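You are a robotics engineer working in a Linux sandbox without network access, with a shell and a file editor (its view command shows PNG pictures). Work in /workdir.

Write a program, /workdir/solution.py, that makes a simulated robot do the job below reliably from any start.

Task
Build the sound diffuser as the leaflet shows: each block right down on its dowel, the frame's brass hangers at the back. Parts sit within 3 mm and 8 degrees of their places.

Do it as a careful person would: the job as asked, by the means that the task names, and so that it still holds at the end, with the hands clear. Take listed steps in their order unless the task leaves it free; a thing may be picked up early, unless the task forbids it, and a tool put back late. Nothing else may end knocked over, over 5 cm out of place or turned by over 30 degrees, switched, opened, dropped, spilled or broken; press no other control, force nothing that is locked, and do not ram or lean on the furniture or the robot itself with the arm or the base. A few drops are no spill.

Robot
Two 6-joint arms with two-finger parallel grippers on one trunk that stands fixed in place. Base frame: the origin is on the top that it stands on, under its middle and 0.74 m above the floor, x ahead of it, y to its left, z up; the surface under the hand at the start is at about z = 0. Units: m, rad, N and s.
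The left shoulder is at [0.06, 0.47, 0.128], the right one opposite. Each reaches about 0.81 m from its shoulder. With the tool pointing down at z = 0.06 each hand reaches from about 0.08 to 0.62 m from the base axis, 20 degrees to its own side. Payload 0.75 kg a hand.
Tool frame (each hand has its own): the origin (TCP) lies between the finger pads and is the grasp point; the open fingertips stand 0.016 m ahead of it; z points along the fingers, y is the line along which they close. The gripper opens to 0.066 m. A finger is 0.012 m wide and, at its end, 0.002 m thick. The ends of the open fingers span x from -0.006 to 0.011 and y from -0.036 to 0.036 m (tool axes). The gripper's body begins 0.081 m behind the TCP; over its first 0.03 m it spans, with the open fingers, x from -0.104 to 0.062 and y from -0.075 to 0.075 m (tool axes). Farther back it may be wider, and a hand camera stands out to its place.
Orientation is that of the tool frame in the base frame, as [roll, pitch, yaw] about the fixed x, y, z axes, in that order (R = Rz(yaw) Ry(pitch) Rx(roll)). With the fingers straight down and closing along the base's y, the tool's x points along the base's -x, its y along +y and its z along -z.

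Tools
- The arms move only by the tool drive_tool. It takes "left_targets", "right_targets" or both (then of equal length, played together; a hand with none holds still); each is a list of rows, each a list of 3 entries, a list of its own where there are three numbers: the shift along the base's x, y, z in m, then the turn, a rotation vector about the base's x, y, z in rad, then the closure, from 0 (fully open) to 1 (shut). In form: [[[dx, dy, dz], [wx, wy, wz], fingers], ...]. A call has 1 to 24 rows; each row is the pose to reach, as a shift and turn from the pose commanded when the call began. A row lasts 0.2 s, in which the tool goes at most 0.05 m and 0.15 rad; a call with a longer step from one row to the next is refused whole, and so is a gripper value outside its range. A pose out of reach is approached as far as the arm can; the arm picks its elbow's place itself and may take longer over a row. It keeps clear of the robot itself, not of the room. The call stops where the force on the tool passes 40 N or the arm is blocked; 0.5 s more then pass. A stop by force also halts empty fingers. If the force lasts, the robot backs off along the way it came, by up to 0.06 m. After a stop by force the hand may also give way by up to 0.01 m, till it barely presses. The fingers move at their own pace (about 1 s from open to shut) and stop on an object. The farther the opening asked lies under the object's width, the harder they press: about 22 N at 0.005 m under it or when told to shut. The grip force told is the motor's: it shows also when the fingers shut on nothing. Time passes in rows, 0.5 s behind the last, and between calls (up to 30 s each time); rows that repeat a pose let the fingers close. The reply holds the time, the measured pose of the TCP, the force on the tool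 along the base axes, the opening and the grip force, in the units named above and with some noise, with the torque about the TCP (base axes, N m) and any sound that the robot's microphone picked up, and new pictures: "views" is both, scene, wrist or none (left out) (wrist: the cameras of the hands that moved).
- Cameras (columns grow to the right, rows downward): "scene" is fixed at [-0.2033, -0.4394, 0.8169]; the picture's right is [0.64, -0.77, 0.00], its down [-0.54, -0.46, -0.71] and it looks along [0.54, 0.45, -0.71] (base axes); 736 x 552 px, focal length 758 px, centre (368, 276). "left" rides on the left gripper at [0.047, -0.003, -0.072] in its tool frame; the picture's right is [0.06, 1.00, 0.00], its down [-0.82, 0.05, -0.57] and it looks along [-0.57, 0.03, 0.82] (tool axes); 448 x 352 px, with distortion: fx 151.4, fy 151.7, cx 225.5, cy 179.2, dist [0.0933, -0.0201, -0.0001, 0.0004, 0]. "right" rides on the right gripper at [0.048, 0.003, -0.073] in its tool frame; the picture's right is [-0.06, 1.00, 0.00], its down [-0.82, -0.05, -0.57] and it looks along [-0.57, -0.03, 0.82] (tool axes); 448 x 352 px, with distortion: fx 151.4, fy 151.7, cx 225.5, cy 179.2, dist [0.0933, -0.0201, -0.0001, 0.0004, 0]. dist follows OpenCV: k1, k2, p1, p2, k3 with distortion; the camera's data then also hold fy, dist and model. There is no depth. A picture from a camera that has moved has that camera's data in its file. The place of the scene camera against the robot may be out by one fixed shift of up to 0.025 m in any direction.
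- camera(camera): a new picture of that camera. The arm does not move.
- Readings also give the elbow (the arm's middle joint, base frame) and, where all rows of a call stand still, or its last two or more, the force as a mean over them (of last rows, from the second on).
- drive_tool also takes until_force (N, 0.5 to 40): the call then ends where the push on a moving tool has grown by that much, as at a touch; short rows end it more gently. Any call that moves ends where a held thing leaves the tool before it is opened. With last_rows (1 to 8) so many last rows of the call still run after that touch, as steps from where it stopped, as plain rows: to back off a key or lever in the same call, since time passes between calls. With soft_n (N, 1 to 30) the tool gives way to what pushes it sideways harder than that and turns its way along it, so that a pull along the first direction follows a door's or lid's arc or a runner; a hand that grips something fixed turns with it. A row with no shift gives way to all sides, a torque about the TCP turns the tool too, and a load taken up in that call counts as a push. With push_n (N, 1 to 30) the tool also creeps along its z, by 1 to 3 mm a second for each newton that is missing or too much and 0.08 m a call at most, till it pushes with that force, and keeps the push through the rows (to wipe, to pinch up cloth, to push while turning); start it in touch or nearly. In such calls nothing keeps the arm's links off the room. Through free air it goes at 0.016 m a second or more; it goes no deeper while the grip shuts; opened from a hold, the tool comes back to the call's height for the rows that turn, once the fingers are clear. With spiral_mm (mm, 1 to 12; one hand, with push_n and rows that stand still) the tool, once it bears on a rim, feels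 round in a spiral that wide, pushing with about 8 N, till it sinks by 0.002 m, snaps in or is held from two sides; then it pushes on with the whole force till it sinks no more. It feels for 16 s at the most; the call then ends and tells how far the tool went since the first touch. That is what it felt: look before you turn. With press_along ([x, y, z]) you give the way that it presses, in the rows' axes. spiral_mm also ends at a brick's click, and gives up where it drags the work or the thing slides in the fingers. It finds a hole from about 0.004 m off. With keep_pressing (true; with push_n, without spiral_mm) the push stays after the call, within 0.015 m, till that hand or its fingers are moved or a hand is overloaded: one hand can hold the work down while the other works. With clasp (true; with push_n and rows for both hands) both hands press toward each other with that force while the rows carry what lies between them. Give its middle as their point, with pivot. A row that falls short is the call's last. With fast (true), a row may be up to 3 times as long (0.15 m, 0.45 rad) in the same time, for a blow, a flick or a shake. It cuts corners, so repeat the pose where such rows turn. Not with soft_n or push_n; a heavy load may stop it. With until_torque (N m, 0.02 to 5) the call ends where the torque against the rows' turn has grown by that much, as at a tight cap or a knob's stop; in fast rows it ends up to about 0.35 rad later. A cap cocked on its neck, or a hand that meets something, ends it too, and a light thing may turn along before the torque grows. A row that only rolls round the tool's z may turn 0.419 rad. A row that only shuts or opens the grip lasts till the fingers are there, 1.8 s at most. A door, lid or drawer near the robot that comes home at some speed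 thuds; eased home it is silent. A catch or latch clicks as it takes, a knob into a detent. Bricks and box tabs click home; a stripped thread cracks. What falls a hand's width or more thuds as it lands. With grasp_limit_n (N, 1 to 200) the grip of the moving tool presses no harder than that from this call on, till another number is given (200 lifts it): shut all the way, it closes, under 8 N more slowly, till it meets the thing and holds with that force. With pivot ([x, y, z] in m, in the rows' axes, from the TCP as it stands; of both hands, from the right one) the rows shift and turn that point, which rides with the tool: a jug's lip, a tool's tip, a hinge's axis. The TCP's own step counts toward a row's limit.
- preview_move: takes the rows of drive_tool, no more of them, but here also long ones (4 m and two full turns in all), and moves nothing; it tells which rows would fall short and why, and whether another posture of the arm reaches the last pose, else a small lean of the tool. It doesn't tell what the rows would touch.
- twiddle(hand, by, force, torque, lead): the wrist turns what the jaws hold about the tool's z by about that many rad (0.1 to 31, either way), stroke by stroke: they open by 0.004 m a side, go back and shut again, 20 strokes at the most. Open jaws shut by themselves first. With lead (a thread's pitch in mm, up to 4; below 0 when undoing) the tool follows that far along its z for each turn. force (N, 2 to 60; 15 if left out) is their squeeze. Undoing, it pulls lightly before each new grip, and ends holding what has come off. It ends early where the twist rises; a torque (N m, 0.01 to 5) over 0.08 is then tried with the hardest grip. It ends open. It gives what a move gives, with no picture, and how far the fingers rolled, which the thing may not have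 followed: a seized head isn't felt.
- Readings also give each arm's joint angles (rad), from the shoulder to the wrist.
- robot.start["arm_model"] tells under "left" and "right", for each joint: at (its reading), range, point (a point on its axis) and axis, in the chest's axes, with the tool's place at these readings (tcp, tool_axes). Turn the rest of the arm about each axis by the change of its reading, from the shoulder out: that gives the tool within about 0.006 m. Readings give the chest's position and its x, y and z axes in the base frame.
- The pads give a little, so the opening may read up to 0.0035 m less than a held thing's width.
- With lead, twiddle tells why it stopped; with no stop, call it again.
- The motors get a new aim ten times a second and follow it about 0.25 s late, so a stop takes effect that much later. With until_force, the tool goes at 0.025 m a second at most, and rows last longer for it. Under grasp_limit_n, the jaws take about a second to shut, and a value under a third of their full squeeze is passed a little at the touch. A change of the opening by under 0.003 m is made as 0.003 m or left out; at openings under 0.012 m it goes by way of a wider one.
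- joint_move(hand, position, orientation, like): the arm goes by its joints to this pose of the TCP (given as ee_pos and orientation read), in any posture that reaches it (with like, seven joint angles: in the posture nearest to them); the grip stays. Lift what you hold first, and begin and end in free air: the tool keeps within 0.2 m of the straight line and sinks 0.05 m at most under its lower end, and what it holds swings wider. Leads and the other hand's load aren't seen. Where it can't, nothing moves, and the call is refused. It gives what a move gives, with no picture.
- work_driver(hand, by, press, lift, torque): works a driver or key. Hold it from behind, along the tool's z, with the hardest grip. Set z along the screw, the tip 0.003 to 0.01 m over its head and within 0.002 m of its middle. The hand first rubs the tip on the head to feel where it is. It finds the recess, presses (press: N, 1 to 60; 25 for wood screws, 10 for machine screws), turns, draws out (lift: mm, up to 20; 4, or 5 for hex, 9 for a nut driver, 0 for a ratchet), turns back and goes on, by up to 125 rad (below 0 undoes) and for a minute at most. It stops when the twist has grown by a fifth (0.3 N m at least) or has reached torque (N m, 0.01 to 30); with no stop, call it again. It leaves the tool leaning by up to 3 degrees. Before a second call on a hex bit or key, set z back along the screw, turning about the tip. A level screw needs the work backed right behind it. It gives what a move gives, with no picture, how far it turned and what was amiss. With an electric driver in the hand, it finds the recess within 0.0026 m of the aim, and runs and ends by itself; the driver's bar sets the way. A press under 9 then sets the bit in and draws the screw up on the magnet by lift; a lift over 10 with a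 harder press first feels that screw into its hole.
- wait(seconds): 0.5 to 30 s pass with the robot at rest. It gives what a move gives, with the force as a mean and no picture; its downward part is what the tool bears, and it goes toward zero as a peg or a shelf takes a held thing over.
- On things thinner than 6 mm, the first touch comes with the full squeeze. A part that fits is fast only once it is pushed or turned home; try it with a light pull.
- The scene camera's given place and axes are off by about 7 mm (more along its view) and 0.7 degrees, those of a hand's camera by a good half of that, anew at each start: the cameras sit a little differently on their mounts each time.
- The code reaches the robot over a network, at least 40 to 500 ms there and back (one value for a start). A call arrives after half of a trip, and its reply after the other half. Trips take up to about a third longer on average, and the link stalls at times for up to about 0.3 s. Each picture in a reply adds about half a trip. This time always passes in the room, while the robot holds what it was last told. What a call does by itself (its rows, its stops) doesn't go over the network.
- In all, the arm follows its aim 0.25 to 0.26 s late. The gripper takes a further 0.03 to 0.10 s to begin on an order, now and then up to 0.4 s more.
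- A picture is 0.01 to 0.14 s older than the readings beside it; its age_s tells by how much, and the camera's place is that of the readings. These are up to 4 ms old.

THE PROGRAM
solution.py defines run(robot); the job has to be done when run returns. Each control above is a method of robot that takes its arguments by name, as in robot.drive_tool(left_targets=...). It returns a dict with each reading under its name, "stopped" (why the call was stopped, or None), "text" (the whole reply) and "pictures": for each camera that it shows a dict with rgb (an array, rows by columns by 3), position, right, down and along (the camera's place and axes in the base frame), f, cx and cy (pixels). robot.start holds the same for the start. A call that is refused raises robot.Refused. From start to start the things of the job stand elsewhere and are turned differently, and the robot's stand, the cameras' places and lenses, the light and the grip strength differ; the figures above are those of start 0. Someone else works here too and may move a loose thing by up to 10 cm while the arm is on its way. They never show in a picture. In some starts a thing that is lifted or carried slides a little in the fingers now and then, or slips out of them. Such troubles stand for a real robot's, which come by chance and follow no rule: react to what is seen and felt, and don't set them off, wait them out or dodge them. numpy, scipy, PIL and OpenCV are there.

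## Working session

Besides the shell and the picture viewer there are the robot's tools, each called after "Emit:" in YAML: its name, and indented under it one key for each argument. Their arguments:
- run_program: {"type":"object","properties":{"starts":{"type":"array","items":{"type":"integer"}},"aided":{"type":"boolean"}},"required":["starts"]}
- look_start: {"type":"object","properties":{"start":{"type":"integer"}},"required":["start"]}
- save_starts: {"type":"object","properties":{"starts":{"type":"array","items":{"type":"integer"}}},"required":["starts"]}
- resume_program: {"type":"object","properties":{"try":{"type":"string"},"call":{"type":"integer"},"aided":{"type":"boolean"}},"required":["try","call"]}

Start 0 reads:
time_s: 0.0
left_ee_pos: [0.3986, 0.6002, 0.1971]
left_orientation: [-3.133, -0.026, -3.138]
left_contact_force: [0.5, 0.1, 0.0]
left_torque: [-0.02, 0.01, -0.01]
left_opening: 0.0659
left_grasp_force: 0.0
left_joint angles: [-0.367, 0.035, 0.0, 1.634, -0.002, 1.503, -0.363]
left_elbow: [0.125, 0.4952, 0.426]
right_ee_pos: [0.4126, -0.4308, 0.2465]
right_orientation: [-3.14, -0.012, -3.14]
right_contact_force: [-0.6, 0.5, -0.7]
right_torque: [0.01, -0.05, -0.02]
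right_opening: 0.0659
right_grasp_force: 0.1
right_joint angles: [0.11, -0.005, 0.0, 1.517, 0.0, 1.644, 0.108]
right_elbow: [0.1181, -0.4641, 0.4279]
chest position: [0.0, 0.0, 0.1281]
chest axes: [[1.0, 0.0, 0.0], [0.0, 1.0, 0.0], [0.0, 0.0, 1.0]]
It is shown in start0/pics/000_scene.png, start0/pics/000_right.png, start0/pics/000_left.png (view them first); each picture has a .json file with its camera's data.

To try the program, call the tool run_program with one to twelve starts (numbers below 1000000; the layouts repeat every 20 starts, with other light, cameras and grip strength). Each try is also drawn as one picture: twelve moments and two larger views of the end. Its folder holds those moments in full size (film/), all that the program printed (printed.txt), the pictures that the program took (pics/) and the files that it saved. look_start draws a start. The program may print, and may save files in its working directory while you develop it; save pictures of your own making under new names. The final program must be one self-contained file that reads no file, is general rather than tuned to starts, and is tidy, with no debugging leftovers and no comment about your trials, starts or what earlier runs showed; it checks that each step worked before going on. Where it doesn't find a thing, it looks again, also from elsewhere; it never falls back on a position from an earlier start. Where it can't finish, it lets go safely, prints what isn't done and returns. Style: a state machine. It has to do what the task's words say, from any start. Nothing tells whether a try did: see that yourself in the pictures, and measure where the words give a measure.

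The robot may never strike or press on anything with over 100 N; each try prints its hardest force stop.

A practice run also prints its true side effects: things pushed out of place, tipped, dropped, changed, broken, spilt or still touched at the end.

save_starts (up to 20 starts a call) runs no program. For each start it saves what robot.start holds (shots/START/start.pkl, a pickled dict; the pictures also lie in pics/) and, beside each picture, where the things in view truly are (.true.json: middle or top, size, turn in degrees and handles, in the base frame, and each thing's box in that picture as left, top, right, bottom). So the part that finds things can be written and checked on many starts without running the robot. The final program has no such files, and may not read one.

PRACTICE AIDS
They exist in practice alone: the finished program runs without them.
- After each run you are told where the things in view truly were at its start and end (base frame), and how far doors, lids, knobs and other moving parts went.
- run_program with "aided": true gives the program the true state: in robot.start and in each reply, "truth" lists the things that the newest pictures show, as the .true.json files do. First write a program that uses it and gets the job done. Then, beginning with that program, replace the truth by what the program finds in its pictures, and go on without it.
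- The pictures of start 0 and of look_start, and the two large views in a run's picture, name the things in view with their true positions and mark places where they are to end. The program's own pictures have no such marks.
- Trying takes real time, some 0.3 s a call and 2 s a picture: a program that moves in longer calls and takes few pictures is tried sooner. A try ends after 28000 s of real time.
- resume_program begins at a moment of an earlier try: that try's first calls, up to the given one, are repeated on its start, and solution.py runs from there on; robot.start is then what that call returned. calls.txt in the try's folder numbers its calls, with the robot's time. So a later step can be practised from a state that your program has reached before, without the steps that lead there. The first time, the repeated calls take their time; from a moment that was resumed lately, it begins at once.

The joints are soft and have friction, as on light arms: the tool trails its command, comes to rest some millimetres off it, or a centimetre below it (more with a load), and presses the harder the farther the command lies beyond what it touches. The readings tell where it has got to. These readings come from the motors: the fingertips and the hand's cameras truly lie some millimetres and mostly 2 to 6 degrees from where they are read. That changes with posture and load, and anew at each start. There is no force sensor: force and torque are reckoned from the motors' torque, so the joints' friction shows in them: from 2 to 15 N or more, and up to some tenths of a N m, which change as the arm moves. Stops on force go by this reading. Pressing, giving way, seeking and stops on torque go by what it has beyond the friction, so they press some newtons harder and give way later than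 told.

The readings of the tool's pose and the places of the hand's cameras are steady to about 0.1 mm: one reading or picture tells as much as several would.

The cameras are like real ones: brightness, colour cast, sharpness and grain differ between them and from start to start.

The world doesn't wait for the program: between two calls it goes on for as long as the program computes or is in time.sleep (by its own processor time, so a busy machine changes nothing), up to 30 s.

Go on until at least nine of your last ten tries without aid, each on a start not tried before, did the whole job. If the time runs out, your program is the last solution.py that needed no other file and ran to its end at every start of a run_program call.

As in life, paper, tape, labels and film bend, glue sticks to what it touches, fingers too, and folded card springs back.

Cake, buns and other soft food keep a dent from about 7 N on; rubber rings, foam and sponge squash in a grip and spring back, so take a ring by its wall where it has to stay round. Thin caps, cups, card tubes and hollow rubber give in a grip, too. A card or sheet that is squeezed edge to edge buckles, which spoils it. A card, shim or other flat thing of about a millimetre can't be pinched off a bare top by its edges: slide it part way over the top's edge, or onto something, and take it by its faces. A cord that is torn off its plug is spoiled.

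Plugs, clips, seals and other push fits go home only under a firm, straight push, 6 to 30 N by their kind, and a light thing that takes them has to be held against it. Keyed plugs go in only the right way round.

```bash
cd /workdir; ls -laR . | head -50; cat start0/pics/*.json; nproc; python3 -V; python3 -c "import cv2, scipy, numpy; print(cv2.__version__, scipy.__version__, numpy.__version__)"; pip list 2>/dev/null
```

```text
.:
total 16
drwxr-xr-x  4 agent agent 4096 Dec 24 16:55 .
drwxr-xr-x 22 root  root  4096 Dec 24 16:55 ..
drwxr-xr-x  2 agent agent 4096 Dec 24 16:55 pics
drwxr-xr-x  3 agent agent 4096 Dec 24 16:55 start0

./pics:
total 8
drwxr-xr-x 2 agent agent 4096 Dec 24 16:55 .
drwxr-xr-x 4 agent agent 4096 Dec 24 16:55 ..

./start0:
total 12
drwxr-xr-x 3 agent agent 4096 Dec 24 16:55 .
drwxr-xr-x 4 agent agent 4096 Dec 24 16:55 ..
drwxr-xr-x 2 agent agent 4096 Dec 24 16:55 pics

./start0/pics:
total 1112
drwxr-xr-x 2 agent agent   4096 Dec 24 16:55 .
drwxr-xr-x 3 agent agent   4096 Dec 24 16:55 ..
-rw-r--r-- 1 agent agent    277 Jan  1  1970 000_left.json
-rw-r--r-- 1 agent agent 229183 Jan  1  1970 000_left.png
-rw-r--r-- 1 agent agent    279 Jan  1  1970 000_right.json
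-rw-r--r-- 1 agent agent 205790 Jan  1  1970 000_right.png
-rw-r--r-- 1 agent agent    199 Jan  1  1970 000_scene.json
-rw-r--r-- 1 agent agent 677607 Jan  1  1970 000_scene.png
{"position": [0.3539, 0.597, 0.2699], "right": [-0.0621, 0.9981, -0.0079], "down": [0.8317, 0.0561, 0.5525], "along": [0.5517, 0.0277, -0.8335], "f": 151.4, "cx": 225.5, "cy": 179.2, "fy": 151.7, "dist": [0.0933, -0.0201, -0.0001, 0.0004, 0], "model": "radial", "age_s": 0.042}{"position": [0.3653, -0.4281, 0.3203], "right": [0.059, 0.9982, -0.0037], "down": [0.8245, -0.0467, 0.5639], "along": [0.5627, -0.0364, -0.8258], "f": 151.4, "cx": 225.5, "cy": 179.2, "fy": 151.7, "dist": [0.0933, -0.0201, -0.0001, 0.0004, 0], "model": "radial", "age_s": 0.045}{"position": [-0.2033, -0.4394, 0.8169], "right": [0.643, -0.7659, 0.0], "down": [-0.5426, -0.4555, -0.7057], "along": [0.5405, 0.4537, -0.7085], "f": 758.3, "cx": 368.0, "cy": 276.0, "age_s": 0.054}2
Python 3.13.15
4.12.0 1.16.1 2.3.5
```

View /workdir/start0/pics/000_scene.png

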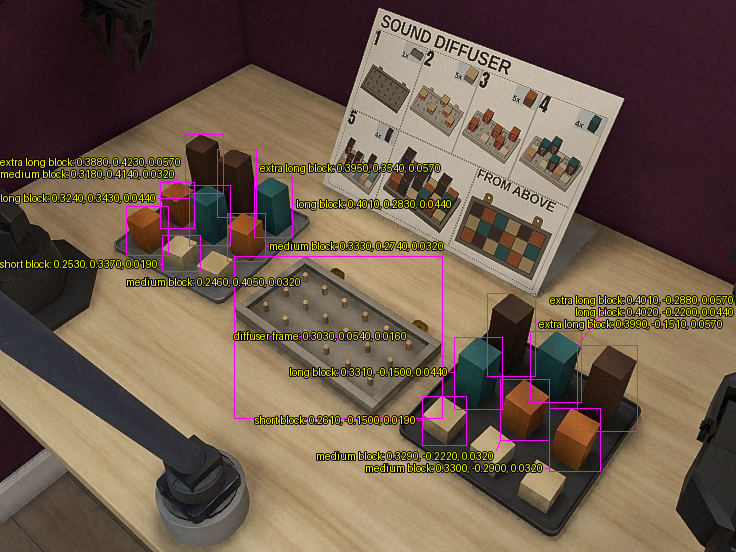

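View /workdir/start0/pics/000_right.png

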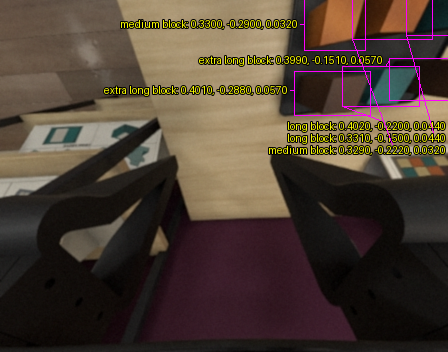

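View /workdir/start0/pics/000_left.png

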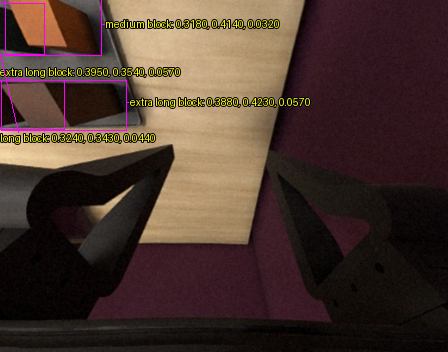

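Emit:
save_starts:
  starts: [0,1,2,3,4,5,6,7,8,9,10,11,12,13,14,15,16,17,18,19]

```text
shots/0: start.pkl, pics/000_scene.true.json, pics/000_right.true.json, pics/000_left.true.json
shots/1: start.pkl, pics/000_scene.true.json, pics/000_right.true.json, pics/000_left.true.json
shots/2: start.pkl, pics/000_scene.true.json, pics/000_right.true.json, pics/000_left.true.json
shots/3: start.pkl, pics/000_scene.true.json, pics/000_right.true.json, pics/000_left.true.json
shots/4: start.pkl, pics/000_scene.true.json, pics/000_right.true.json, pics/000_left.true.json
shots/5: start.pkl, pics/000_scene.true.json, pics/000_right.true.json, pics/000_left.true.json
shots/6: start.pkl, pics/000_scene.true.json, pics/000_right.true.json, pics/000_left.true.json
shots/7: start.pkl, pics/000_scene.true.json, pics/000_right.true.json, pics/000_left.true.json
shots/8: start.pkl, pics/000_scene.true.json, pics/000_right.true.json, pics/000_left.true.json
shots/9: start.pkl, pics/000_scene.true.json, pics/000_right.true.json, pics/000_left.true.json
shots/10: start.pkl, pics/000_scene.true.json, pics/000_right.true.json, pics/000_left.true.json
shots/11: start.pkl, pics/000_scene.true.json, pics/000_right.true.json, pics/000_left.true.json
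shots/12: start.pkl, pics/000_scene.true.json, pics/000_right.true.json, pics/000_left.true.json
shots/13: start.pkl, pics/000_scene.true.json, pics/000_right.true.json, pics/000_left.true.json
shots/14: start.pkl, pics/000_scene.true.json, pics/000_right.true.json, pics/000_left.true.json
shots/15: start.pkl, pics/000_scene.true.json, pics/000_right.true.json, pics/000_left.true.json
shots/16: start.pkl, pics/000_scene.true.json, pics/000_right.true.json, pics/000_left.true.json
shots/17: start.pkl, pics/000_scene.true.json, pics/000_right.true.json, pics/000_left.true.json
shots/18: start.pkl, pics/000_scene.true.json, pics/000_right.true.json, pics/000_left.true.json
shots/19: start.pkl, pics/000_scene.true.json, pics/000_right.true.json, pics/000_left.true.json
```

Emit:
look_start:
  start: 1

```text
time_s: 0.0
left_ee_pos: [0.3489, 0.0498, 0.2147]
left_orientation: [3.131, -0.009, 3.135]
left_contact_force: [0.8, 0.7, 0.7]
left_torque: [0.01, 0.0, -0.03]
left_opening: 0.066
left_grasp_force: 0.0
left_joint angles: [0.969, 0.62, 0.0, 0.691, 0.002, 1.845, 0.96]
left_elbow: [0.186, 0.2869, 0.338]
right_ee_pos: [0.3472, -0.2315, 0.2163]
right_orientation: [-3.131, -0.012, -3.136]
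right_contact_force: [-0.3, 1.2, -0.2]
right_torque: [0.03, -0.01, 0.0]
right_opening: 0.066
right_grasp_force: 0.1
right_joint angles: [0.693, 0.058, 0.0, 1.539, 0.0, 1.56, 0.688]
right_elbow: [0.119, -0.4211, 0.424]
chest position: [0.0, 0.0, 0.128]
chest axes: [[1.0, 0.0, 0.0], [0.0, 1.0, 0.0], [0.0, 0.0, 1.0]]
pictures: runs/002_start1/pics/000_scene.png, runs/002_start1/pics/000_right.png, runs/002_start1/pics/000_left.png
```

```bash
cd /workdir; ls -R shots/0 runs; cat shots/0/pics/000_scene.true.json; python3 -c "
import pickle
d=pickle.load(open('shots/0/start.pkl','rb'))
for k,v in d.items():
    if k=='pictures':
        for c,p in v.items(): print(c,{a:(b if a!='rgb' else b.shape) for a,b in p.items()})
    else: print(k,repr(v))
"
```

```text
runs:
002_start1

runs/002_start1:
pics

runs/002_start1/pics:
000_left.json
000_left.png
000_right.json
000_right.png
000_scene.json
000_scene.png

shots/0:
pics
start.pkl

shots/0/pics:
000_left.json
000_left.png
000_left.true.json
000_right.json
000_right.png
000_right.true.json
000_scene.json
000_scene.png
000_scene.true.json
{"time_s": 0.0, "things": [{"name": "diffuser frame", "centre": [0.303, 0.054, 0.016], "size": [0.26, 0.168, 0.031], "yaw": -92.0, "tilt": 0, "foot_top_z": [0.0, 0.031], "box": [234, 256, 442, 418]}, {"name": "extra long block", "centre": [0.388, 0.423, 0.057], "size": [0.038, 0.038, 0.105], "yaw": -83.0, "tilt": 0, "foot_top_z": [0.004, 0.109], "box": [185, 134, 223, 193]}, {"name": "extra long block", "centre": [0.399, -0.151, 0.057], "size": [0.038, 0.038, 0.105], "yaw": -95.0, "tilt": 0, "foot_top_z": [0.004, 0.109], "box": [487, 293, 535, 376]}, {"name": "extra long block", "centre": [0.395, 0.354, 0.057], "size": [0.038, 0.038, 0.105], "yaw": -81.0, "tilt": 0, "foot_top_z": [0.004, 0.109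], "box": [217, 149, 256, 217]}, {"name": "long block", "centre": [0.402, -0.22, 0.044], "size": [0.038, 0.038, 0.08], "yaw": -95.0, "tilt": 0, "foot_top_z": [0.004, 0.084], "box": [530, 331, 581, 402]}, {"name": "long block", "centre": [0.401, 0.283, 0.044], "size": [0.038, 0.038, 0.08], "yaw": -89.0, "tilt": 0, "foot_top_z": [0.004, 0.084], "box": [254, 177, 292, 237]}, {"name": "extra long block", "centre": [0.401, -0.288, 0.057], "size": [0.038, 0.038, 0.105], "yaw": -92.0, "tilt": 0, "foot_top_z": [0.004, 0.109], "box": [577, 345, 637, 431]}, {"name": "medium block", "centre": [0.318, 0.414, 0.032], "size": [0.038, 0.038, 0.055], "yaw": -87.0, "tilt": 0, "foot_top_z": [0.004, 0.059], "box": [160, 182, 194, 228]}, {"name": "long block", "centre": [0.331, -0.15, 0.044], "size": [0.038, 0.038, 0.08], "yaw": -93.0, "tilt": 0, "foot_top_z": [0.004, 0.084], "box": [454, 337, 502, 409]}, {"name": "long block", "centre": [0.324, 0.343, 0.044], "size": [0.038, 0.038, 0.08], "yaw": -90.0, "tilt": 0, "foot_top_z": [0.004, 0.084], "box": [189, 185, 230, 245]}, {"name": "medium block", "centre": [0.329, -0.222, 0.032], "size": [0.038, 0.038, 0.055], "yaw": -95.0, "tilt": 0, "foot_top_z": [0.004, 0.059], "box": [500, 379, 549, 440]}, {"name": "medium block", "centre": [0.333, 0.274, 0.032], "size": [0.038, 0.038, 0.055], "yaw": -80.0, "tilt": 0, "foot_top_z": [0.004, 0.059], "box": [227, 213, 265, 261]}, {"name": "medium block", "centre": [0.33, -0.29, 0.032], "size": [0.038, 0.038, 0.055], "yaw": -87.0, "tilt": 0, "foot_top_z": [0.004, 0.059], "box": [549, 408, 600, 471]}, {"name": "medium block", "centre": [0.246, 0.405, 0.032], "size": [0.038, 0.038, 0.055], "yaw": -88.0, "tilt": 0, "foot_top_z": [0.004, 0.059], "box": [126, 206, 168, 255]}, {"name": "short block", "centre": [0.261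, -0.15, 0.019], "size": [0.038, 0.038, 0.03], "yaw": -91.0, "tilt": 0, "foot_top_z": [0.004, 0.034], "box": [422, 396, 466, 445]}, {"name": "short block", "centre": [0.253, 0.337, 0.019], "size": [0.038, 0.038, 0.03], "yaw": -80.0, "tilt": 0, "foot_top_z": [0.004, 0.034], "box": [162, 235, 200, 271]}]}stopped None
text 'time_s: 0.0\nleft_ee_pos: [0.3986, 0.6002, 0.1971]\nleft_orientation: [-3.133, -0.026, -3.138]\nleft_contact_force: [0.5, 0.1, 0.0]\nleft_torque: [-0.02, 0.01, -0.01]\nleft_opening: 0.0659\nleft_grasp_force: 0.0\nleft_joint angles: [-0.367, 0.035, 0.0, 1.634, -0.002, 1.503, -0.363]\nleft_elbow: [0.125, 0.4952, 0.426]\nright_ee_pos: [0.4126, -0.4308, 0.2465]\nright_orientation: [-3.14, -0.012, -3.14]\nright_contact_force: [-0.6, 0.5, -0.7]\nright_torque: [0.01, -0.05, -0.02]\nright_opening: 0.0659\nright_grasp_force: 0.1\nright_joint angles: [0.11, -0.005, 0.0, 1.517, 0.0, 1.644, 0.108]\nright_elbow: [0.1181, -0.4641, 0.4279]\nchest position: [0.0, 0.0, 0.1281]\nchest axes: [[1.0, 0.0, 0.0], [0.0, 1.0, 0.0], [0.0, 0.0, 1.0]]'
time_s 0.0
left_ee_pos [0.3986, 0.6002, 0.1971]
left_orientation [-3.133, -0.026, -3.138]
left_contact_force [0.5, 0.1, 0.0]
left_torque [-0.02, 0.01, -0.01]
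left_opening 0.0659
left_grasp_force 0.0
left_joint angles [-0.367, 0.035, 0.0, 1.634, -0.002, 1.503, -0.363]
left_elbow [0.125, 0.4952, 0.426]
right_ee_pos [0.4126, -0.4308, 0.2465]
right_orientation [-3.14, -0.012, -3.14]
right_contact_force [-0.6, 0.5, -0.7]
right_torque [0.01, -0.05, -0.02]
right_opening 0.0659
right_grasp_force 0.1
right_joint angles [0.11, -0.005, 0.0, 1.517, 0.0, 1.644, 0.108]
right_elbow [0.1181, -0.4641, 0.4279]
chest position [0.0, 0.0, 0.1281]
chest axes [[1.0, 0.0, 0.0], [0.0, 1.0, 0.0], [0.0, 0.0, 1.0]]
scene {'position': array([-0.2033, -0.4394,  0.8169]), 'right': array([ 0.643 , -0.7659,  0.    ]), 'down': array([-0.5426, -0.4555, -0.7057]), 'along': array([ 0.5405,  0.4537, -0.7085]), 'f': 758.3, 'cx': 368.0, 'cy': 276.0, 'age_s': 0.054, 'rgb': (552, 736, 3)}
right {'position': array([ 0.3653, -0.4281,  0.3203]), 'right': array([ 0.059 ,  0.9982, -0.0037]), 'down': array([ 0.8245, -0.0467,  0.5639]), 'along': array([ 0.5627, -0.0364, -0.8258]), 'f': 151.4, 'cx': 225.5, 'cy': 179.2, 'fy': 151.7, 'dist': array([ 0.0933, -0.0201, -0.0001,  0.0004,  0.    ]), 'model': 'radial', 'age_s': 0.045, 'rgb': (352, 448, 3)}
left {'position': array([0.3539, 0.597 , 0.2699]), 'right': array([-0.0621,  0.9981, -0.0079]), 'down': array([0.8317, 0.0561, 0.5525]), 'along': array([ 0.5517,  0.0277, -0.8335]), 'f': 151.4, 'cx': 225.5, 'cy': 179.2, 'fy': 151.7, 'dist': array([ 0.0933, -0.0201, -0.0001,  0.0004,  0.    ]), 'model': 'radial', 'age_s': 0.042, 'rgb': (352, 448, 3)}
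arm_model {'left': {'at': [-0.36617, 0.03438, 0.0, 1.63328, -0.00157, 1.50255, -0.3632], 'range': [[-3.05433, 3.05433], [-1.81514, 1.22173], [0.0, 0.0], [0.03491, 3.10669], [-3.05433, 3.05433], [-1.8326, 2.19911], [-3.05433, 3.05433]], 'point': [[0.06, 0.47, -0.048], [0.06, 0.47, 0.0], [0.06, 0.47, 0.0], [0.1252, 0.495, 0.2978], [0.3111, 0.5663, 0.2785], [0.404, 0.6019, 0.2688], [0.4012, 0.601, 0.1641]], 'axis': [[0.0, 0.0, -1.0], [-0.358, 0.9337, 0.0], [0.0, 0.0, 0.0], [-0.358, 0.9337, 0.0], [-0.9293, -0.3564, 0.0967], [-0.3579, 0.9338, 0.0015], [0.0272, 0.0088, 0.9996]], 'slides': [False, False, False, False, False, False, False], 'tcp': [0.3986, 0.6002, 0.0691], 'tool_axes': [[-0.9996, -0.0036, 0.0264], [-0.0038, 1.0, -0.0087], [-0.0264, -0.0088, -0.9996]]}, 'right': {'at': [0.11083, -0.00559, 0.0, 1.51669, -0.0007, 1.64393, 0.10804], 'range': [[-3.05433, 3.05433], [-1.81514, 1.22173], [0.0, 0.0], [0.03491, 3.10669], [-3.05433, 3.05433], [-1.8326, 2.19911], [-3.05433, 3.05433]], 'point': [[0.06, -0.47, -0.048], [0.06, -0.47, 0.0], [0.06, -0.47, 0.0], [0.1175, -0.4636, 0.3004], [0.316, -0.4415, 0.3123], [0.4152, -0.4305, 0.3182], [0.4138, -0.4307, 0.2135]], 'axis': [[0.0, 0.0, 1.0], [-0.1106, 0.9939, 0.0], [0.0, 0.0, 0.0], [-0.1106, 0.9939, 0.0], [0.9921, 0.1104, 0.0596], [-0.1105, 0.9939, -0.0007], [-0.0134, -0.0022, -0.9999]], 'slides': [False, False, False, False, False, False, False], 'tcp': [0.4126, -0.4309, 0.1185], 'tool_axes': [[-0.9999, -0.002, 0.0126], [-0.002, 1.0, -0.0022], [-0.0126, -0.0022, -0.9999]]}}
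```

View /workdir/runs/002_start1/pics/000_scene.png

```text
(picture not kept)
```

```bash
cd /workdir; mkdir -p v; cat > mont.py <<'E'
import pickle,cv2,numpy as np
S=[pickle.load(open(f'shots/{i}/start.pkl','rb')) for i in range(20)]
for k in range(5):
    ims=[]
    for i in range(4*k,4*k+4):
        im=S[i]['pictures']['scene']['rgb'][:,:,::-1].copy()
        cv2.putText(im,str(i),(10,30),0,1,(0,255,255),2)
        ims.append(im)
    cv2.imwrite(f'v/m{k}.png',np.vstack([np.hstack(ims[:2]),np.hstack(ims[2:])]))
import json
for i in range(20):
    t=json.load(open(f'shots/{i}/pics/000_scene.true.json'))['things']
    p=S[i]['pictures']['scene']
    fr=[x for x in t if 'frame' in x['name']]
    print(i,len(t),[(x['centre'],x['yaw'],x['size']) for x in fr],p['position'],p['along'],p['f'],S[i]['left_ee_pos'],S[i]['right_ee_pos'], S[i]['chest position'])
E
python3 mont.py
```

```text
0 16 [([0.303, 0.054, 0.016], -92.0, [0.26, 0.168, 0.031])] [-0.2033 -0.4394  0.8169] [ 0.5405  0.4537 -0.7085] 758.3 [0.3986, 0.6002, 0.1971] [0.4126, -0.4308, 0.2465] [0.0, 0.0, 0.1281]
1 16 [([0.313, 0.093, 0.016], -88.0, [0.26, 0.168, 0.031])] [-0.0366 -0.3003  0.8486] [ 0.3828  0.3668 -0.8479] 610.0 [0.3489, 0.0498, 0.2147] [0.3472, -0.2315, 0.2163] [0.0, 0.0, 0.128]
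2 16 [([0.307, 0.109, 0.016], -83.0, [0.26, 0.168, 0.031])] [-0.0986 -0.4433  0.7507] [ 0.476   0.5356 -0.6975] 679.1 [0.3748, 0.6497, 0.2058] [0.3401, -0.2991, 0.2976] [0.0, 0.0002, 0.1281]
3 16 [([0.327, 0.118, 0.016], -82.0, [0.26, 0.168, 0.031])] [0.0677 0.1766 0.9959] [ 0.2517 -0.1508 -0.956 ] 637.9 [0.3493, 0.0493, 0.2147] [0.3214, -0.2668, 0.2974] [0.0001, 0.0001, 0.128]
4 16 [([0.316, 0.09, 0.016], -89.0, [0.26, 0.168, 0.031])] [-0.0737  0.5522  0.806 ] [ 0.3856 -0.5117 -0.7678] 594.7 [0.3432, 0.0798, 0.2149] [0.2763, -0.2211, 0.3054] [-0.0001, -0.0, 0.1279]
5 16 [([0.311, 0.101, 0.016], -81.0, [0.26, 0.168, 0.031])] [-0.0095 -0.3026  0.9323] [ 0.3167  0.3378 -0.8863] 673.3 [0.377, 0.6459, 0.2077] [0.4122, -0.3149, 0.2159] [-0.0001, -0.0, 0.1279]
6 16 [([0.201, 0.015, 0.016], -84.0, [0.26, 0.168, 0.031])] [-0.2604 -0.4589  0.8617] [ 0.5079  0.4283 -0.7474] 721.1 [0.3952, 0.4707, 0.2031] [0.3198, -0.4497, 0.3416] [0.0, -0.0, 0.1279]
7 16 [([0.328, 0.106, 0.016], -87.0, [0.26, 0.168, 0.031])] [-0.4087 -0.6961  0.8041] [ 0.5762  0.6025 -0.5524] 758.3 [0.3764, 0.6473, 0.2038] [0.3925, -0.291, 0.2168] [-0.0002, -0.0001, 0.128]
8 16 [([0.309, 0.109, 0.016], -85.0, [0.26, 0.168, 0.031])] [-0.0918 -0.4583  0.7092] [ 0.4745  0.5292 -0.7034] 723.2 [0.3434, 0.0804, 0.215] [0.4253, -0.2938, 0.2165] [-0.0, -0.0, 0.1282]
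9 16 [([0.322, 0.102, 0.016], -92.0, [0.26, 0.168, 0.031])] [-0.3542 -0.6565  0.826 ] [ 0.5247  0.5957 -0.6082] 758.3 [0.2818, 0.0611, 0.2658] [0.2789, -0.2172, 0.31] [0.0001, 0.0, 0.128]
10 16 [([0.288, 0.112, 0.016], 97.0, [0.26, 0.168, 0.031])] [-0.0767 -0.5146  0.6388] [ 0.4299  0.6711 -0.6041] 758.3 [0.3396, 0.0931, 0.2463] [0.3487, -0.3055, 0.2179] [0.0001, 0.0001, 0.128]
11 16 [([0.31, 0.113, 0.016], -96.0, [0.26, 0.168, 0.031])] [-0.2211 -0.2978  0.6914] [ 0.6185  0.3993 -0.6768] 758.3 [0.3446, 0.0745, 0.2144] [0.2834, -0.2113, 0.3001] [-0.0001, 0.0, 0.1278]
12 16 [([0.33, 0.06, 0.016], -90.0, [0.26, 0.168, 0.031])] [ 0.0769 -0.4226  0.9314] [ 0.2203  0.4316 -0.8748] 629.1 [0.394, 0.6114, 0.2021] [0.4074, -0.4004, 0.2392] [-0.0, 0.0002, 0.1279]
13 16 [([0.26, 0.127, 0.016], -100.0, [0.26, 0.168, 0.031])] [-0.308  -0.593   0.9801] [ 0.4473  0.5317 -0.7192] 758.3 [0.3436, 0.0757, 0.2145] [0.2973, -0.1906, 0.291] [0.0001, -0.0001, 0.1282]
14 16 [([0.28, 0.06, 0.016], -90.0, [0.26, 0.168, 0.031])] [-0.0265 -0.4351  0.8778] [ 0.3104  0.4785 -0.8214] 594.1 [0.3954, 0.4704, 0.2034] [0.3515, -0.3953, 0.3037] [0.0, -0.0, 0.1278]
15 16 [([0.319, 0.103, 0.016], -93.0, [0.26, 0.168, 0.031])] [-0.0647 -0.3853  0.764 ] [ 0.4275  0.4693 -0.7727] 743.1 [0.3412, 0.0889, 0.2538] [0.3207, -0.2677, 0.2632] [-0.0002, 0.0, 0.1281]
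16 16 [([0.261, 0.051, 0.016], -85.0, [0.26, 0.168, 0.031])] [-0.1234 -0.39    0.8222] [ 0.4414  0.4127 -0.7968] 617.4 [0.3955, 0.4697, 0.2036] [0.2985, -0.2936, 0.3466] [-0.0003, 0.0001, 0.128]
17 16 [([0.323, 0.112, 0.016], -86.0, [0.26, 0.168, 0.031])] [0.117  0.0855 0.9928] [ 0.1965 -0.0114 -0.9804] 686.9 [0.3465, 0.0654, 0.2146] [0.2861, -0.2068, 0.3064] [0.0001, -0.0002, 0.1279]
18 16 [([0.329, 0.104, 0.016], -83.0, [0.26, 0.168, 0.031])] [0.0081 0.0021 0.9553] [ 0.3117  0.0511 -0.9488] 699.7 [0.3409, 0.0884, 0.2152] [0.3341, -0.2505, 0.2439] [-0.0002, -0.0, 0.128]
19 16 [([0.302, 0.108, 0.016], -90.0, [0.26, 0.168, 0.031])] [-0.3043 -0.2388  0.7257] [ 0.6588  0.3527 -0.6645] 731.6 [0.3764, 0.6462, 0.2046] [0.299, -0.1888, 0.3001] [0.0, -0.0002, 0.1281]
```

View /workdir/v/m0.png

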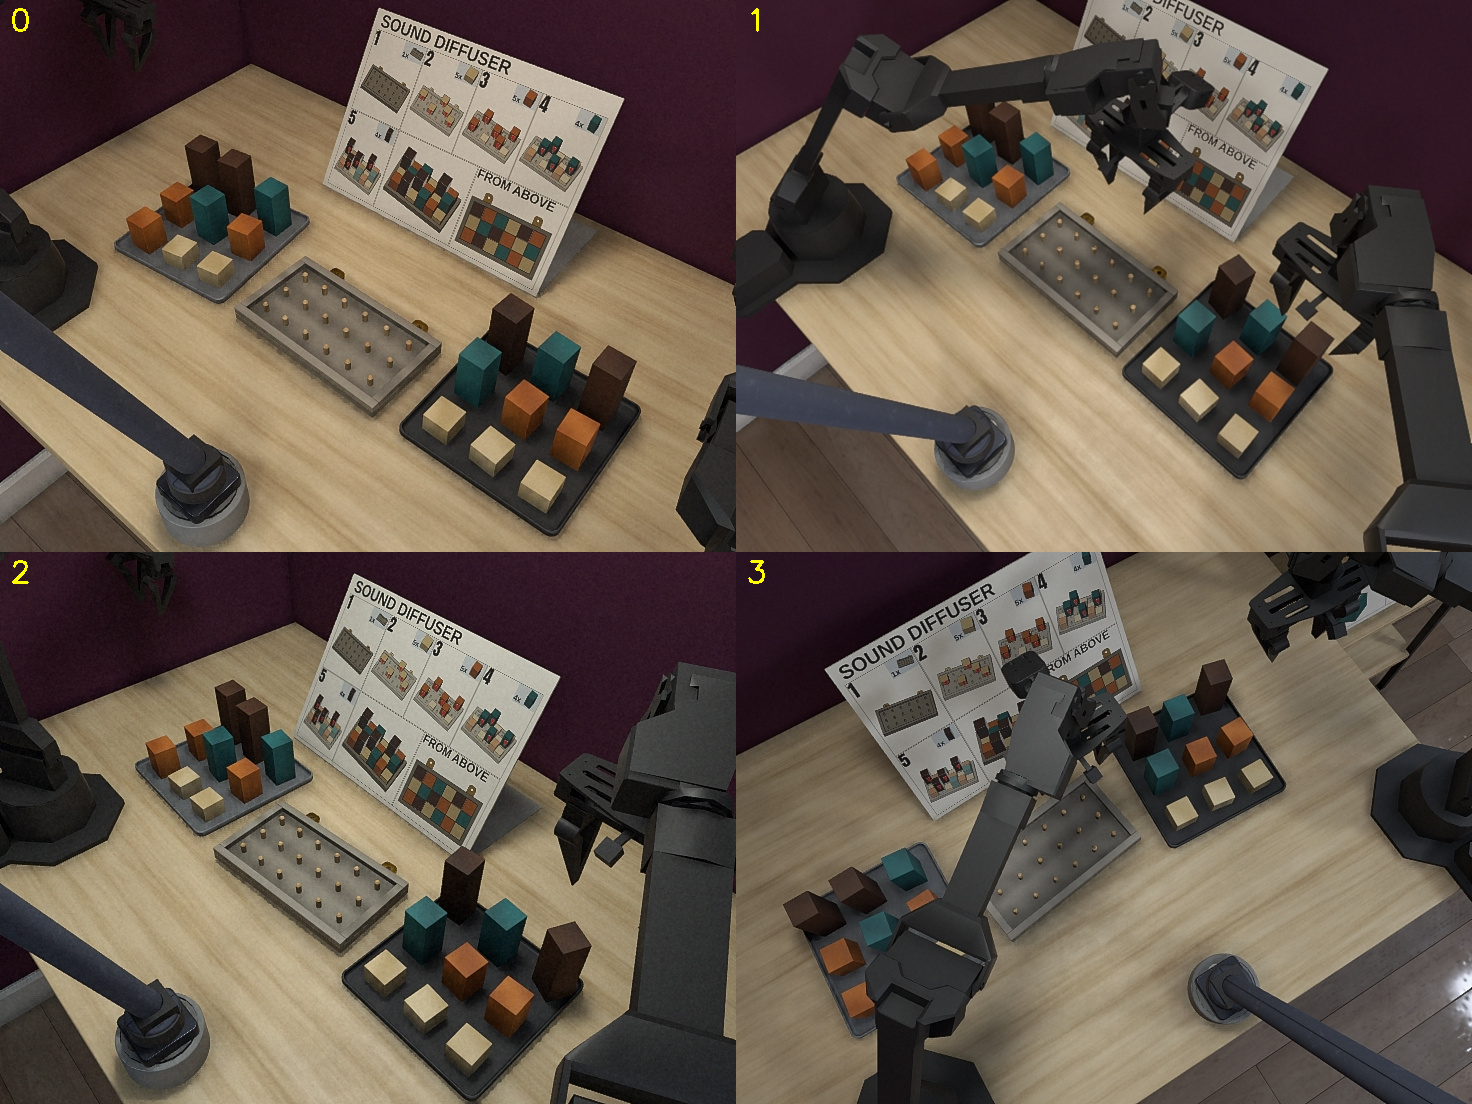

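View /workdir/v/m1.png

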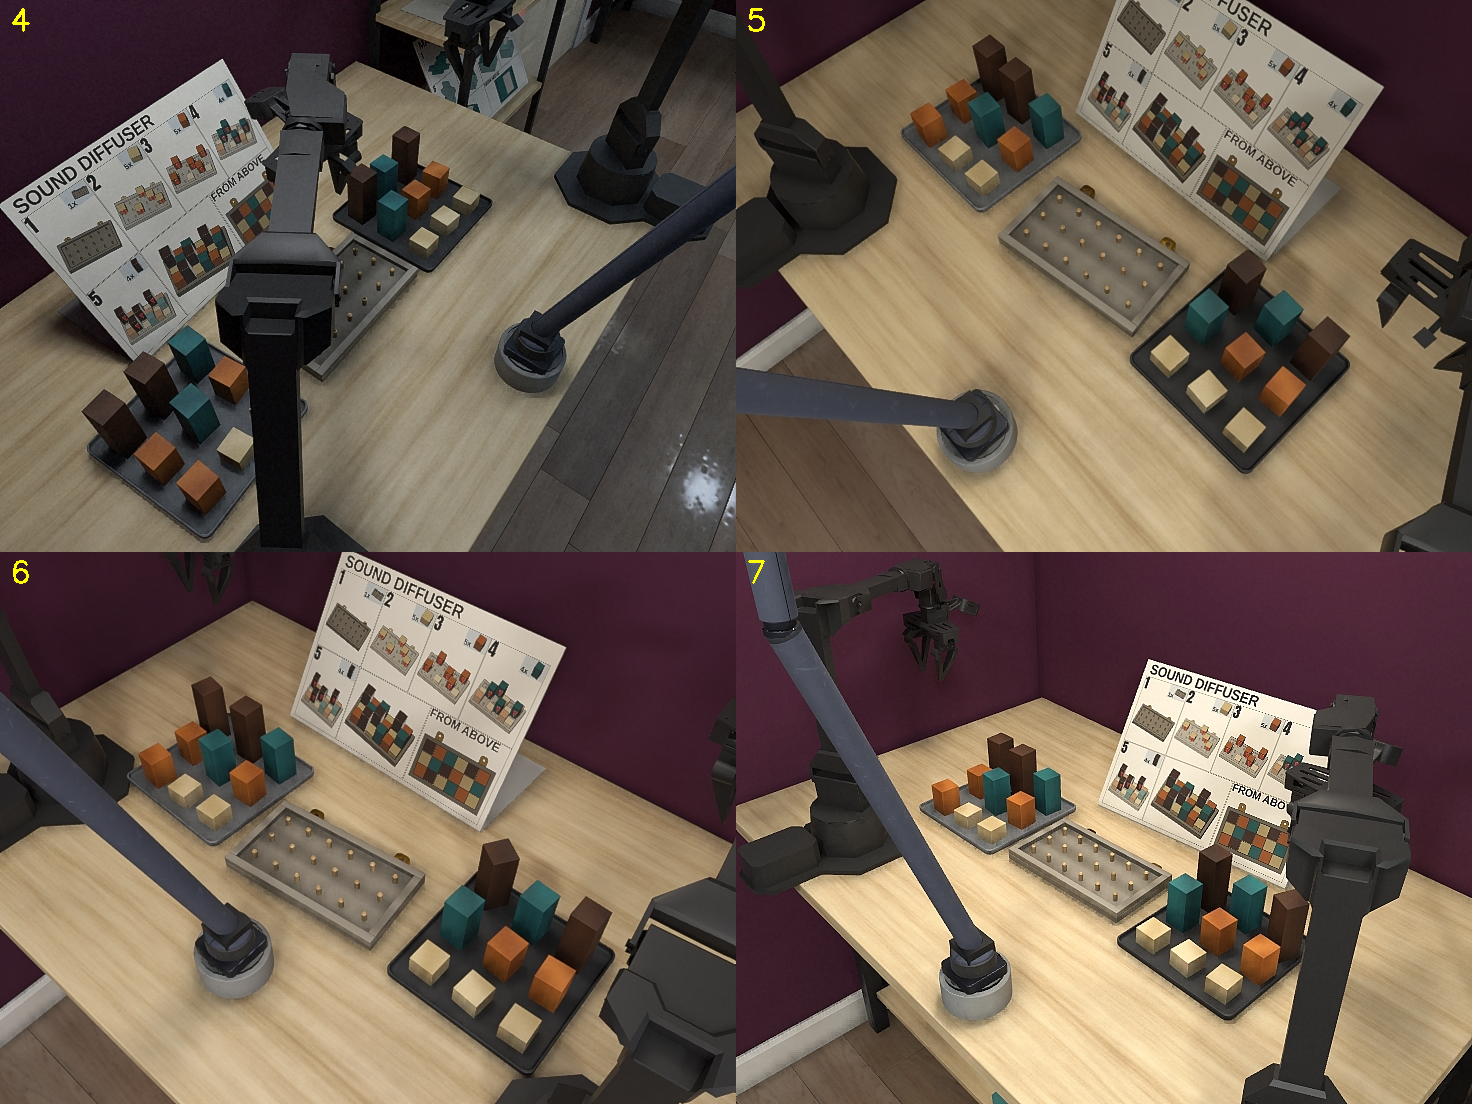

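View /workdir/v/m2.png

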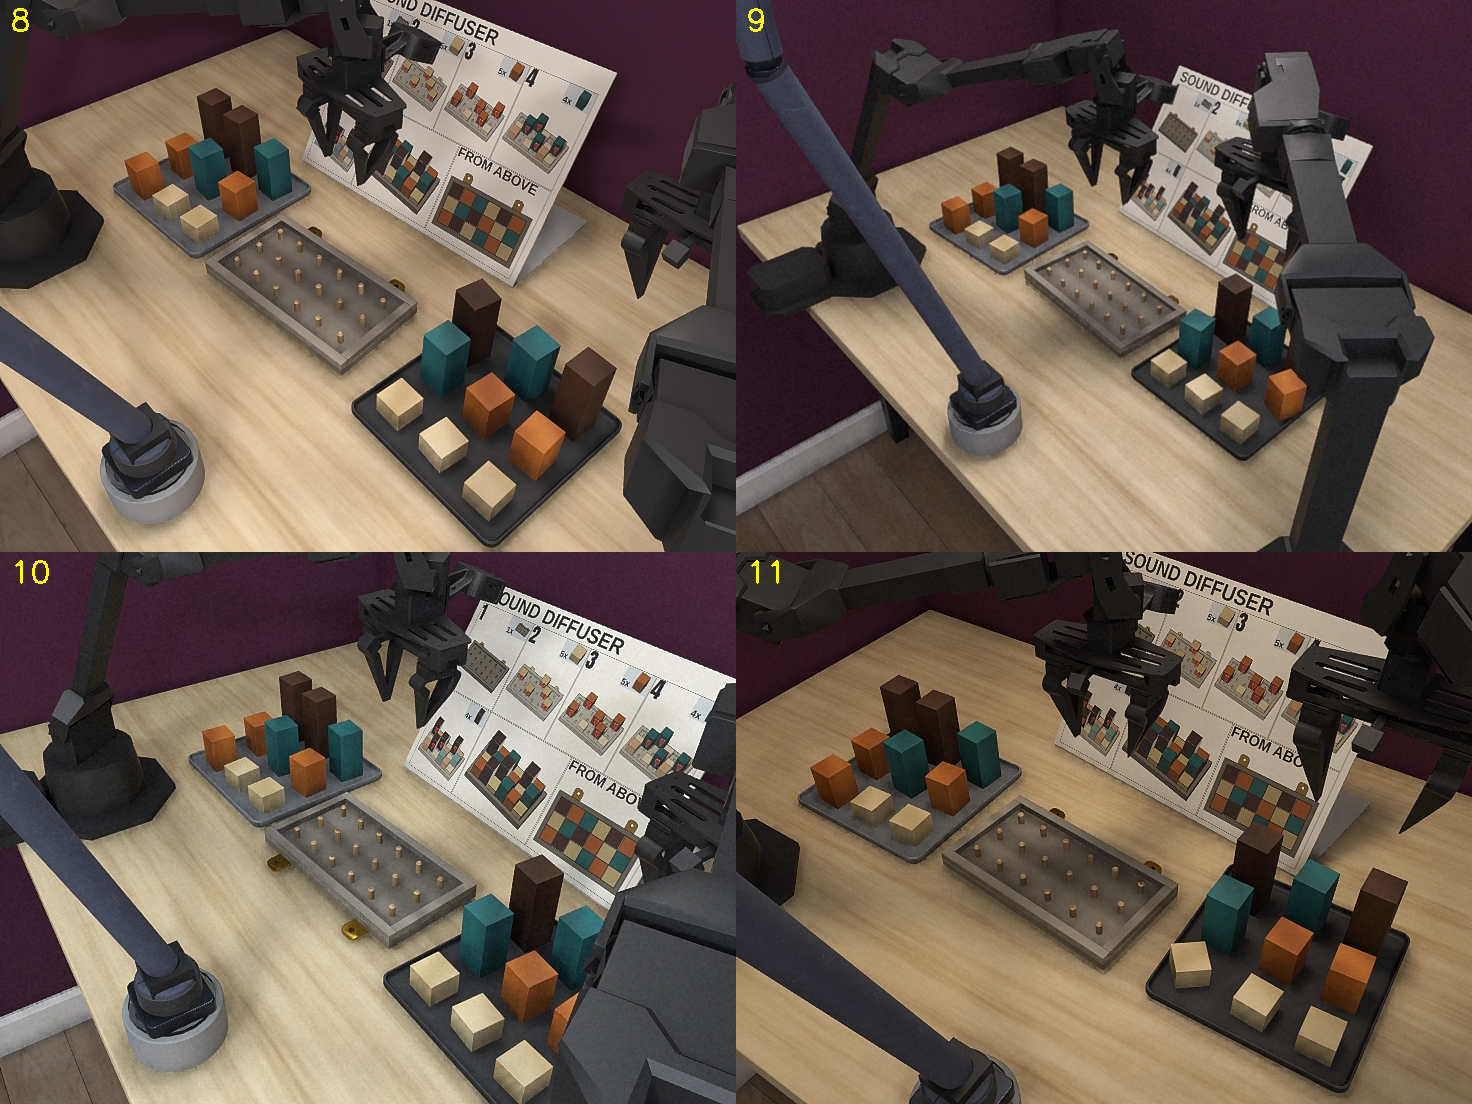

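View /workdir/v/m3.png

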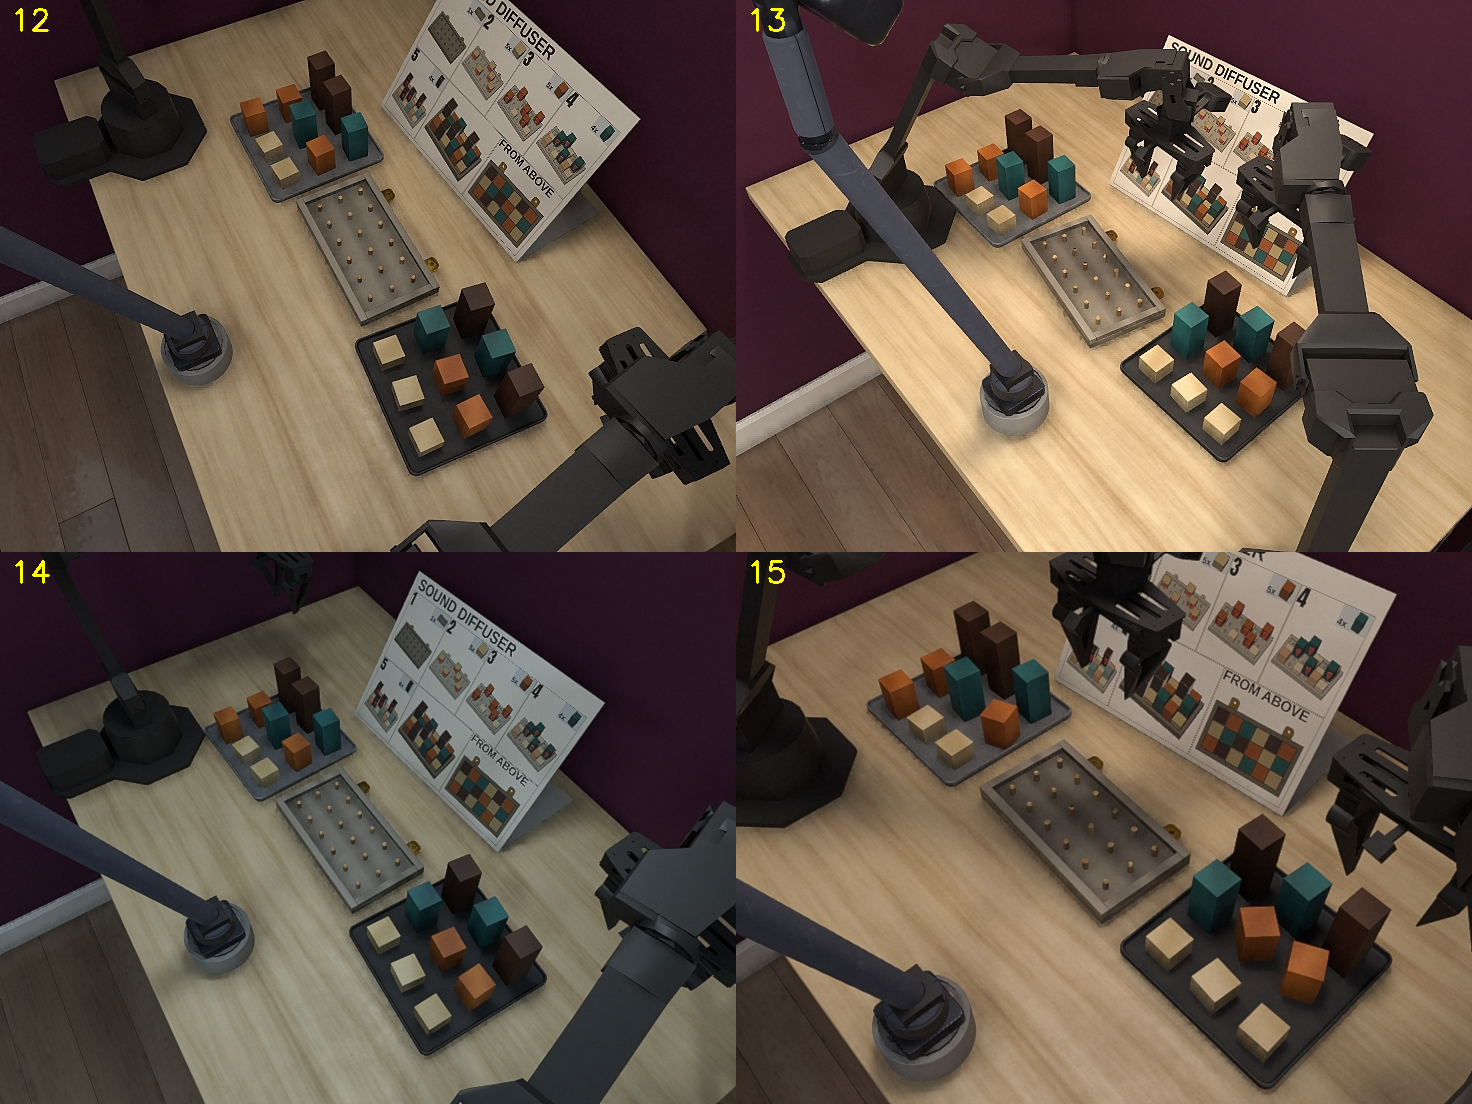

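View /workdir/v/m4.png

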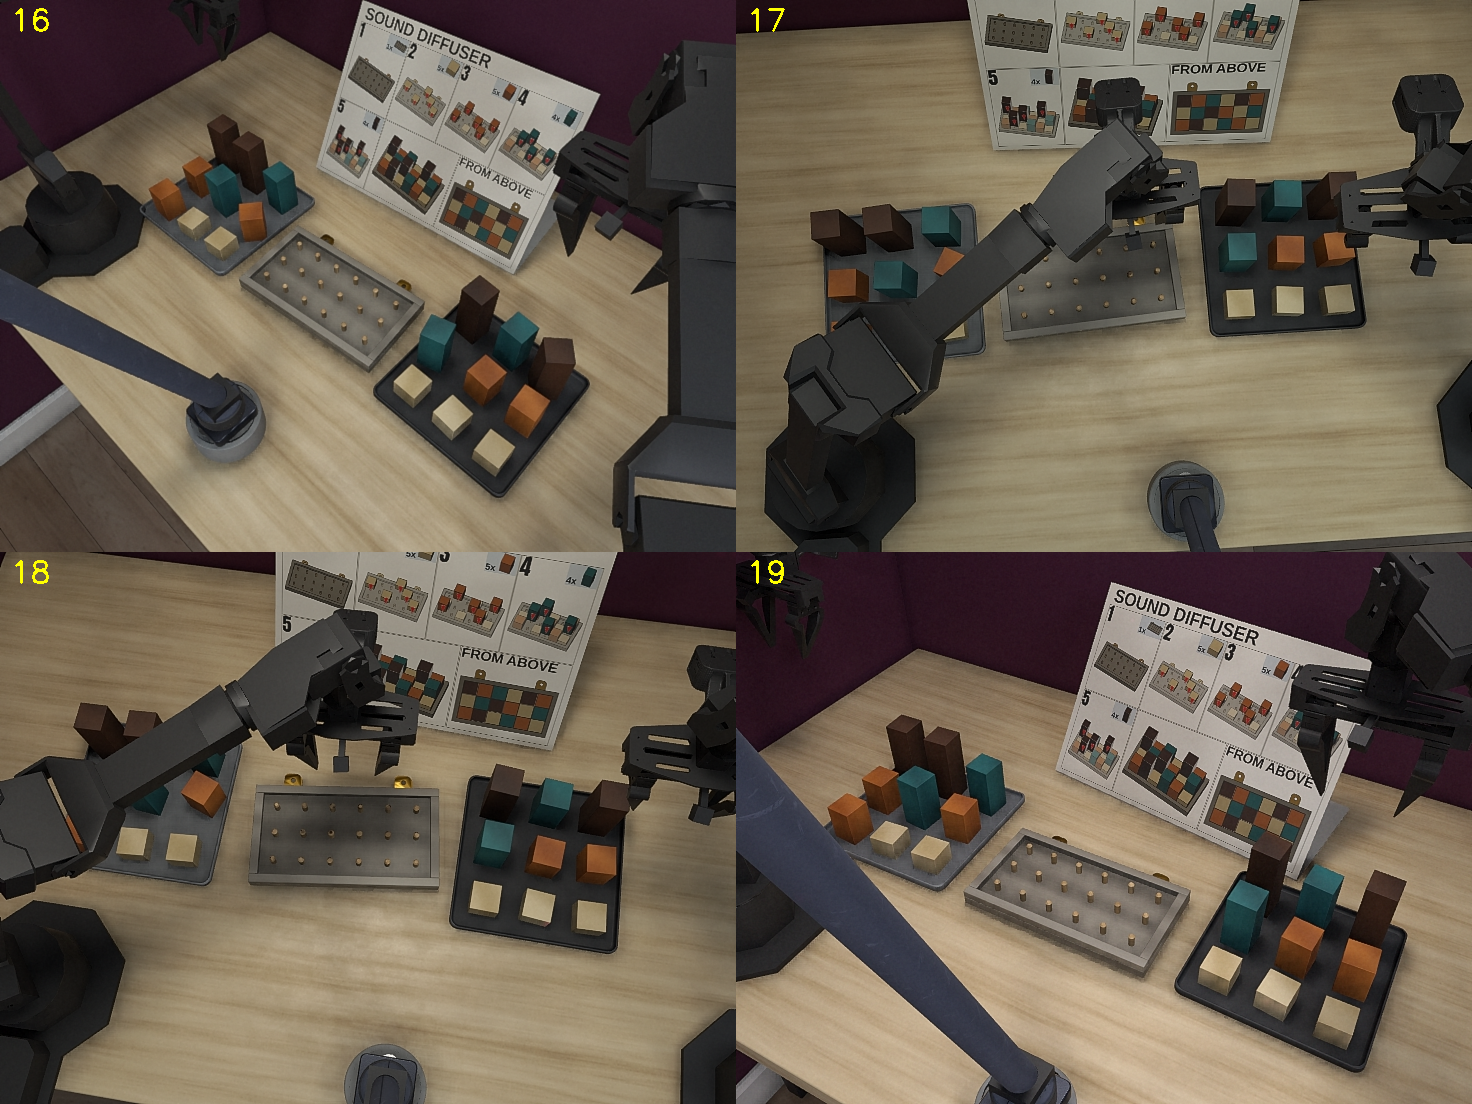

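Emit:
look_start:
  start: 10

```text
time_s: 0.0
left_ee_pos: [0.3396, 0.0931, 0.2463]
left_orientation: [3.128, -0.009, 3.134]
left_contact_force: [-0.5, -0.3, -1.0]
left_torque: [-0.02, 0.0, 0.0]
left_opening: 0.0659
left_grasp_force: 0.1
left_joint angles: [0.932, 0.438, 0.0, 0.892, 0.0, 1.829, 0.925]
left_elbow: [0.1681, 0.324, 0.3741]
right_ee_pos: [0.3487, -0.3055, 0.2179]
right_orientation: [-3.135, -0.014, -3.14]
right_contact_force: [-0.1, 0.2, -0.2]
right_torque: [0.04, -0.01, -0.02]
right_opening: 0.0659
right_grasp_force: 0.0
right_joint angles: [0.518, -0.079, 0.0, 1.696, 0.002, 1.539, 0.515]
right_elbow: [0.091, -0.452, 0.4319]
chest position: [0.0001, 0.0001, 0.128]
chest axes: [[1.0, 0.0, 0.0], [0.0, 1.0, 0.0], [0.0, 0.0, 1.0]]
pictures: runs/003_start10/pics/000_scene.png, runs/003_start10/pics/000_right.png, runs/003_start10/pics/000_left.png
```

```bash
cd /workdir; python3 -c "
import pickle,cv2,numpy as np
a=pickle.load(open('shots/0/start.pkl','rb'))['pictures']['scene']['rgb'][0:300,310:640,::-1]
cv2.imwrite('v/a.png',cv2.resize(a,None,fx=4,fy=4,interpolation=cv2.INTER_CUBIC))
a=pickle.load(open('shots/18/start.pkl','rb'))['pictures']['scene']['rgb'][0:350,230:640,::-1]
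cv2.imwrite('v/b.png',cv2.resize(a,None,fx=3.5,fy=3.5,interpolation=cv2.INTER_CUBIC))
"
```

```text
(no output)
```

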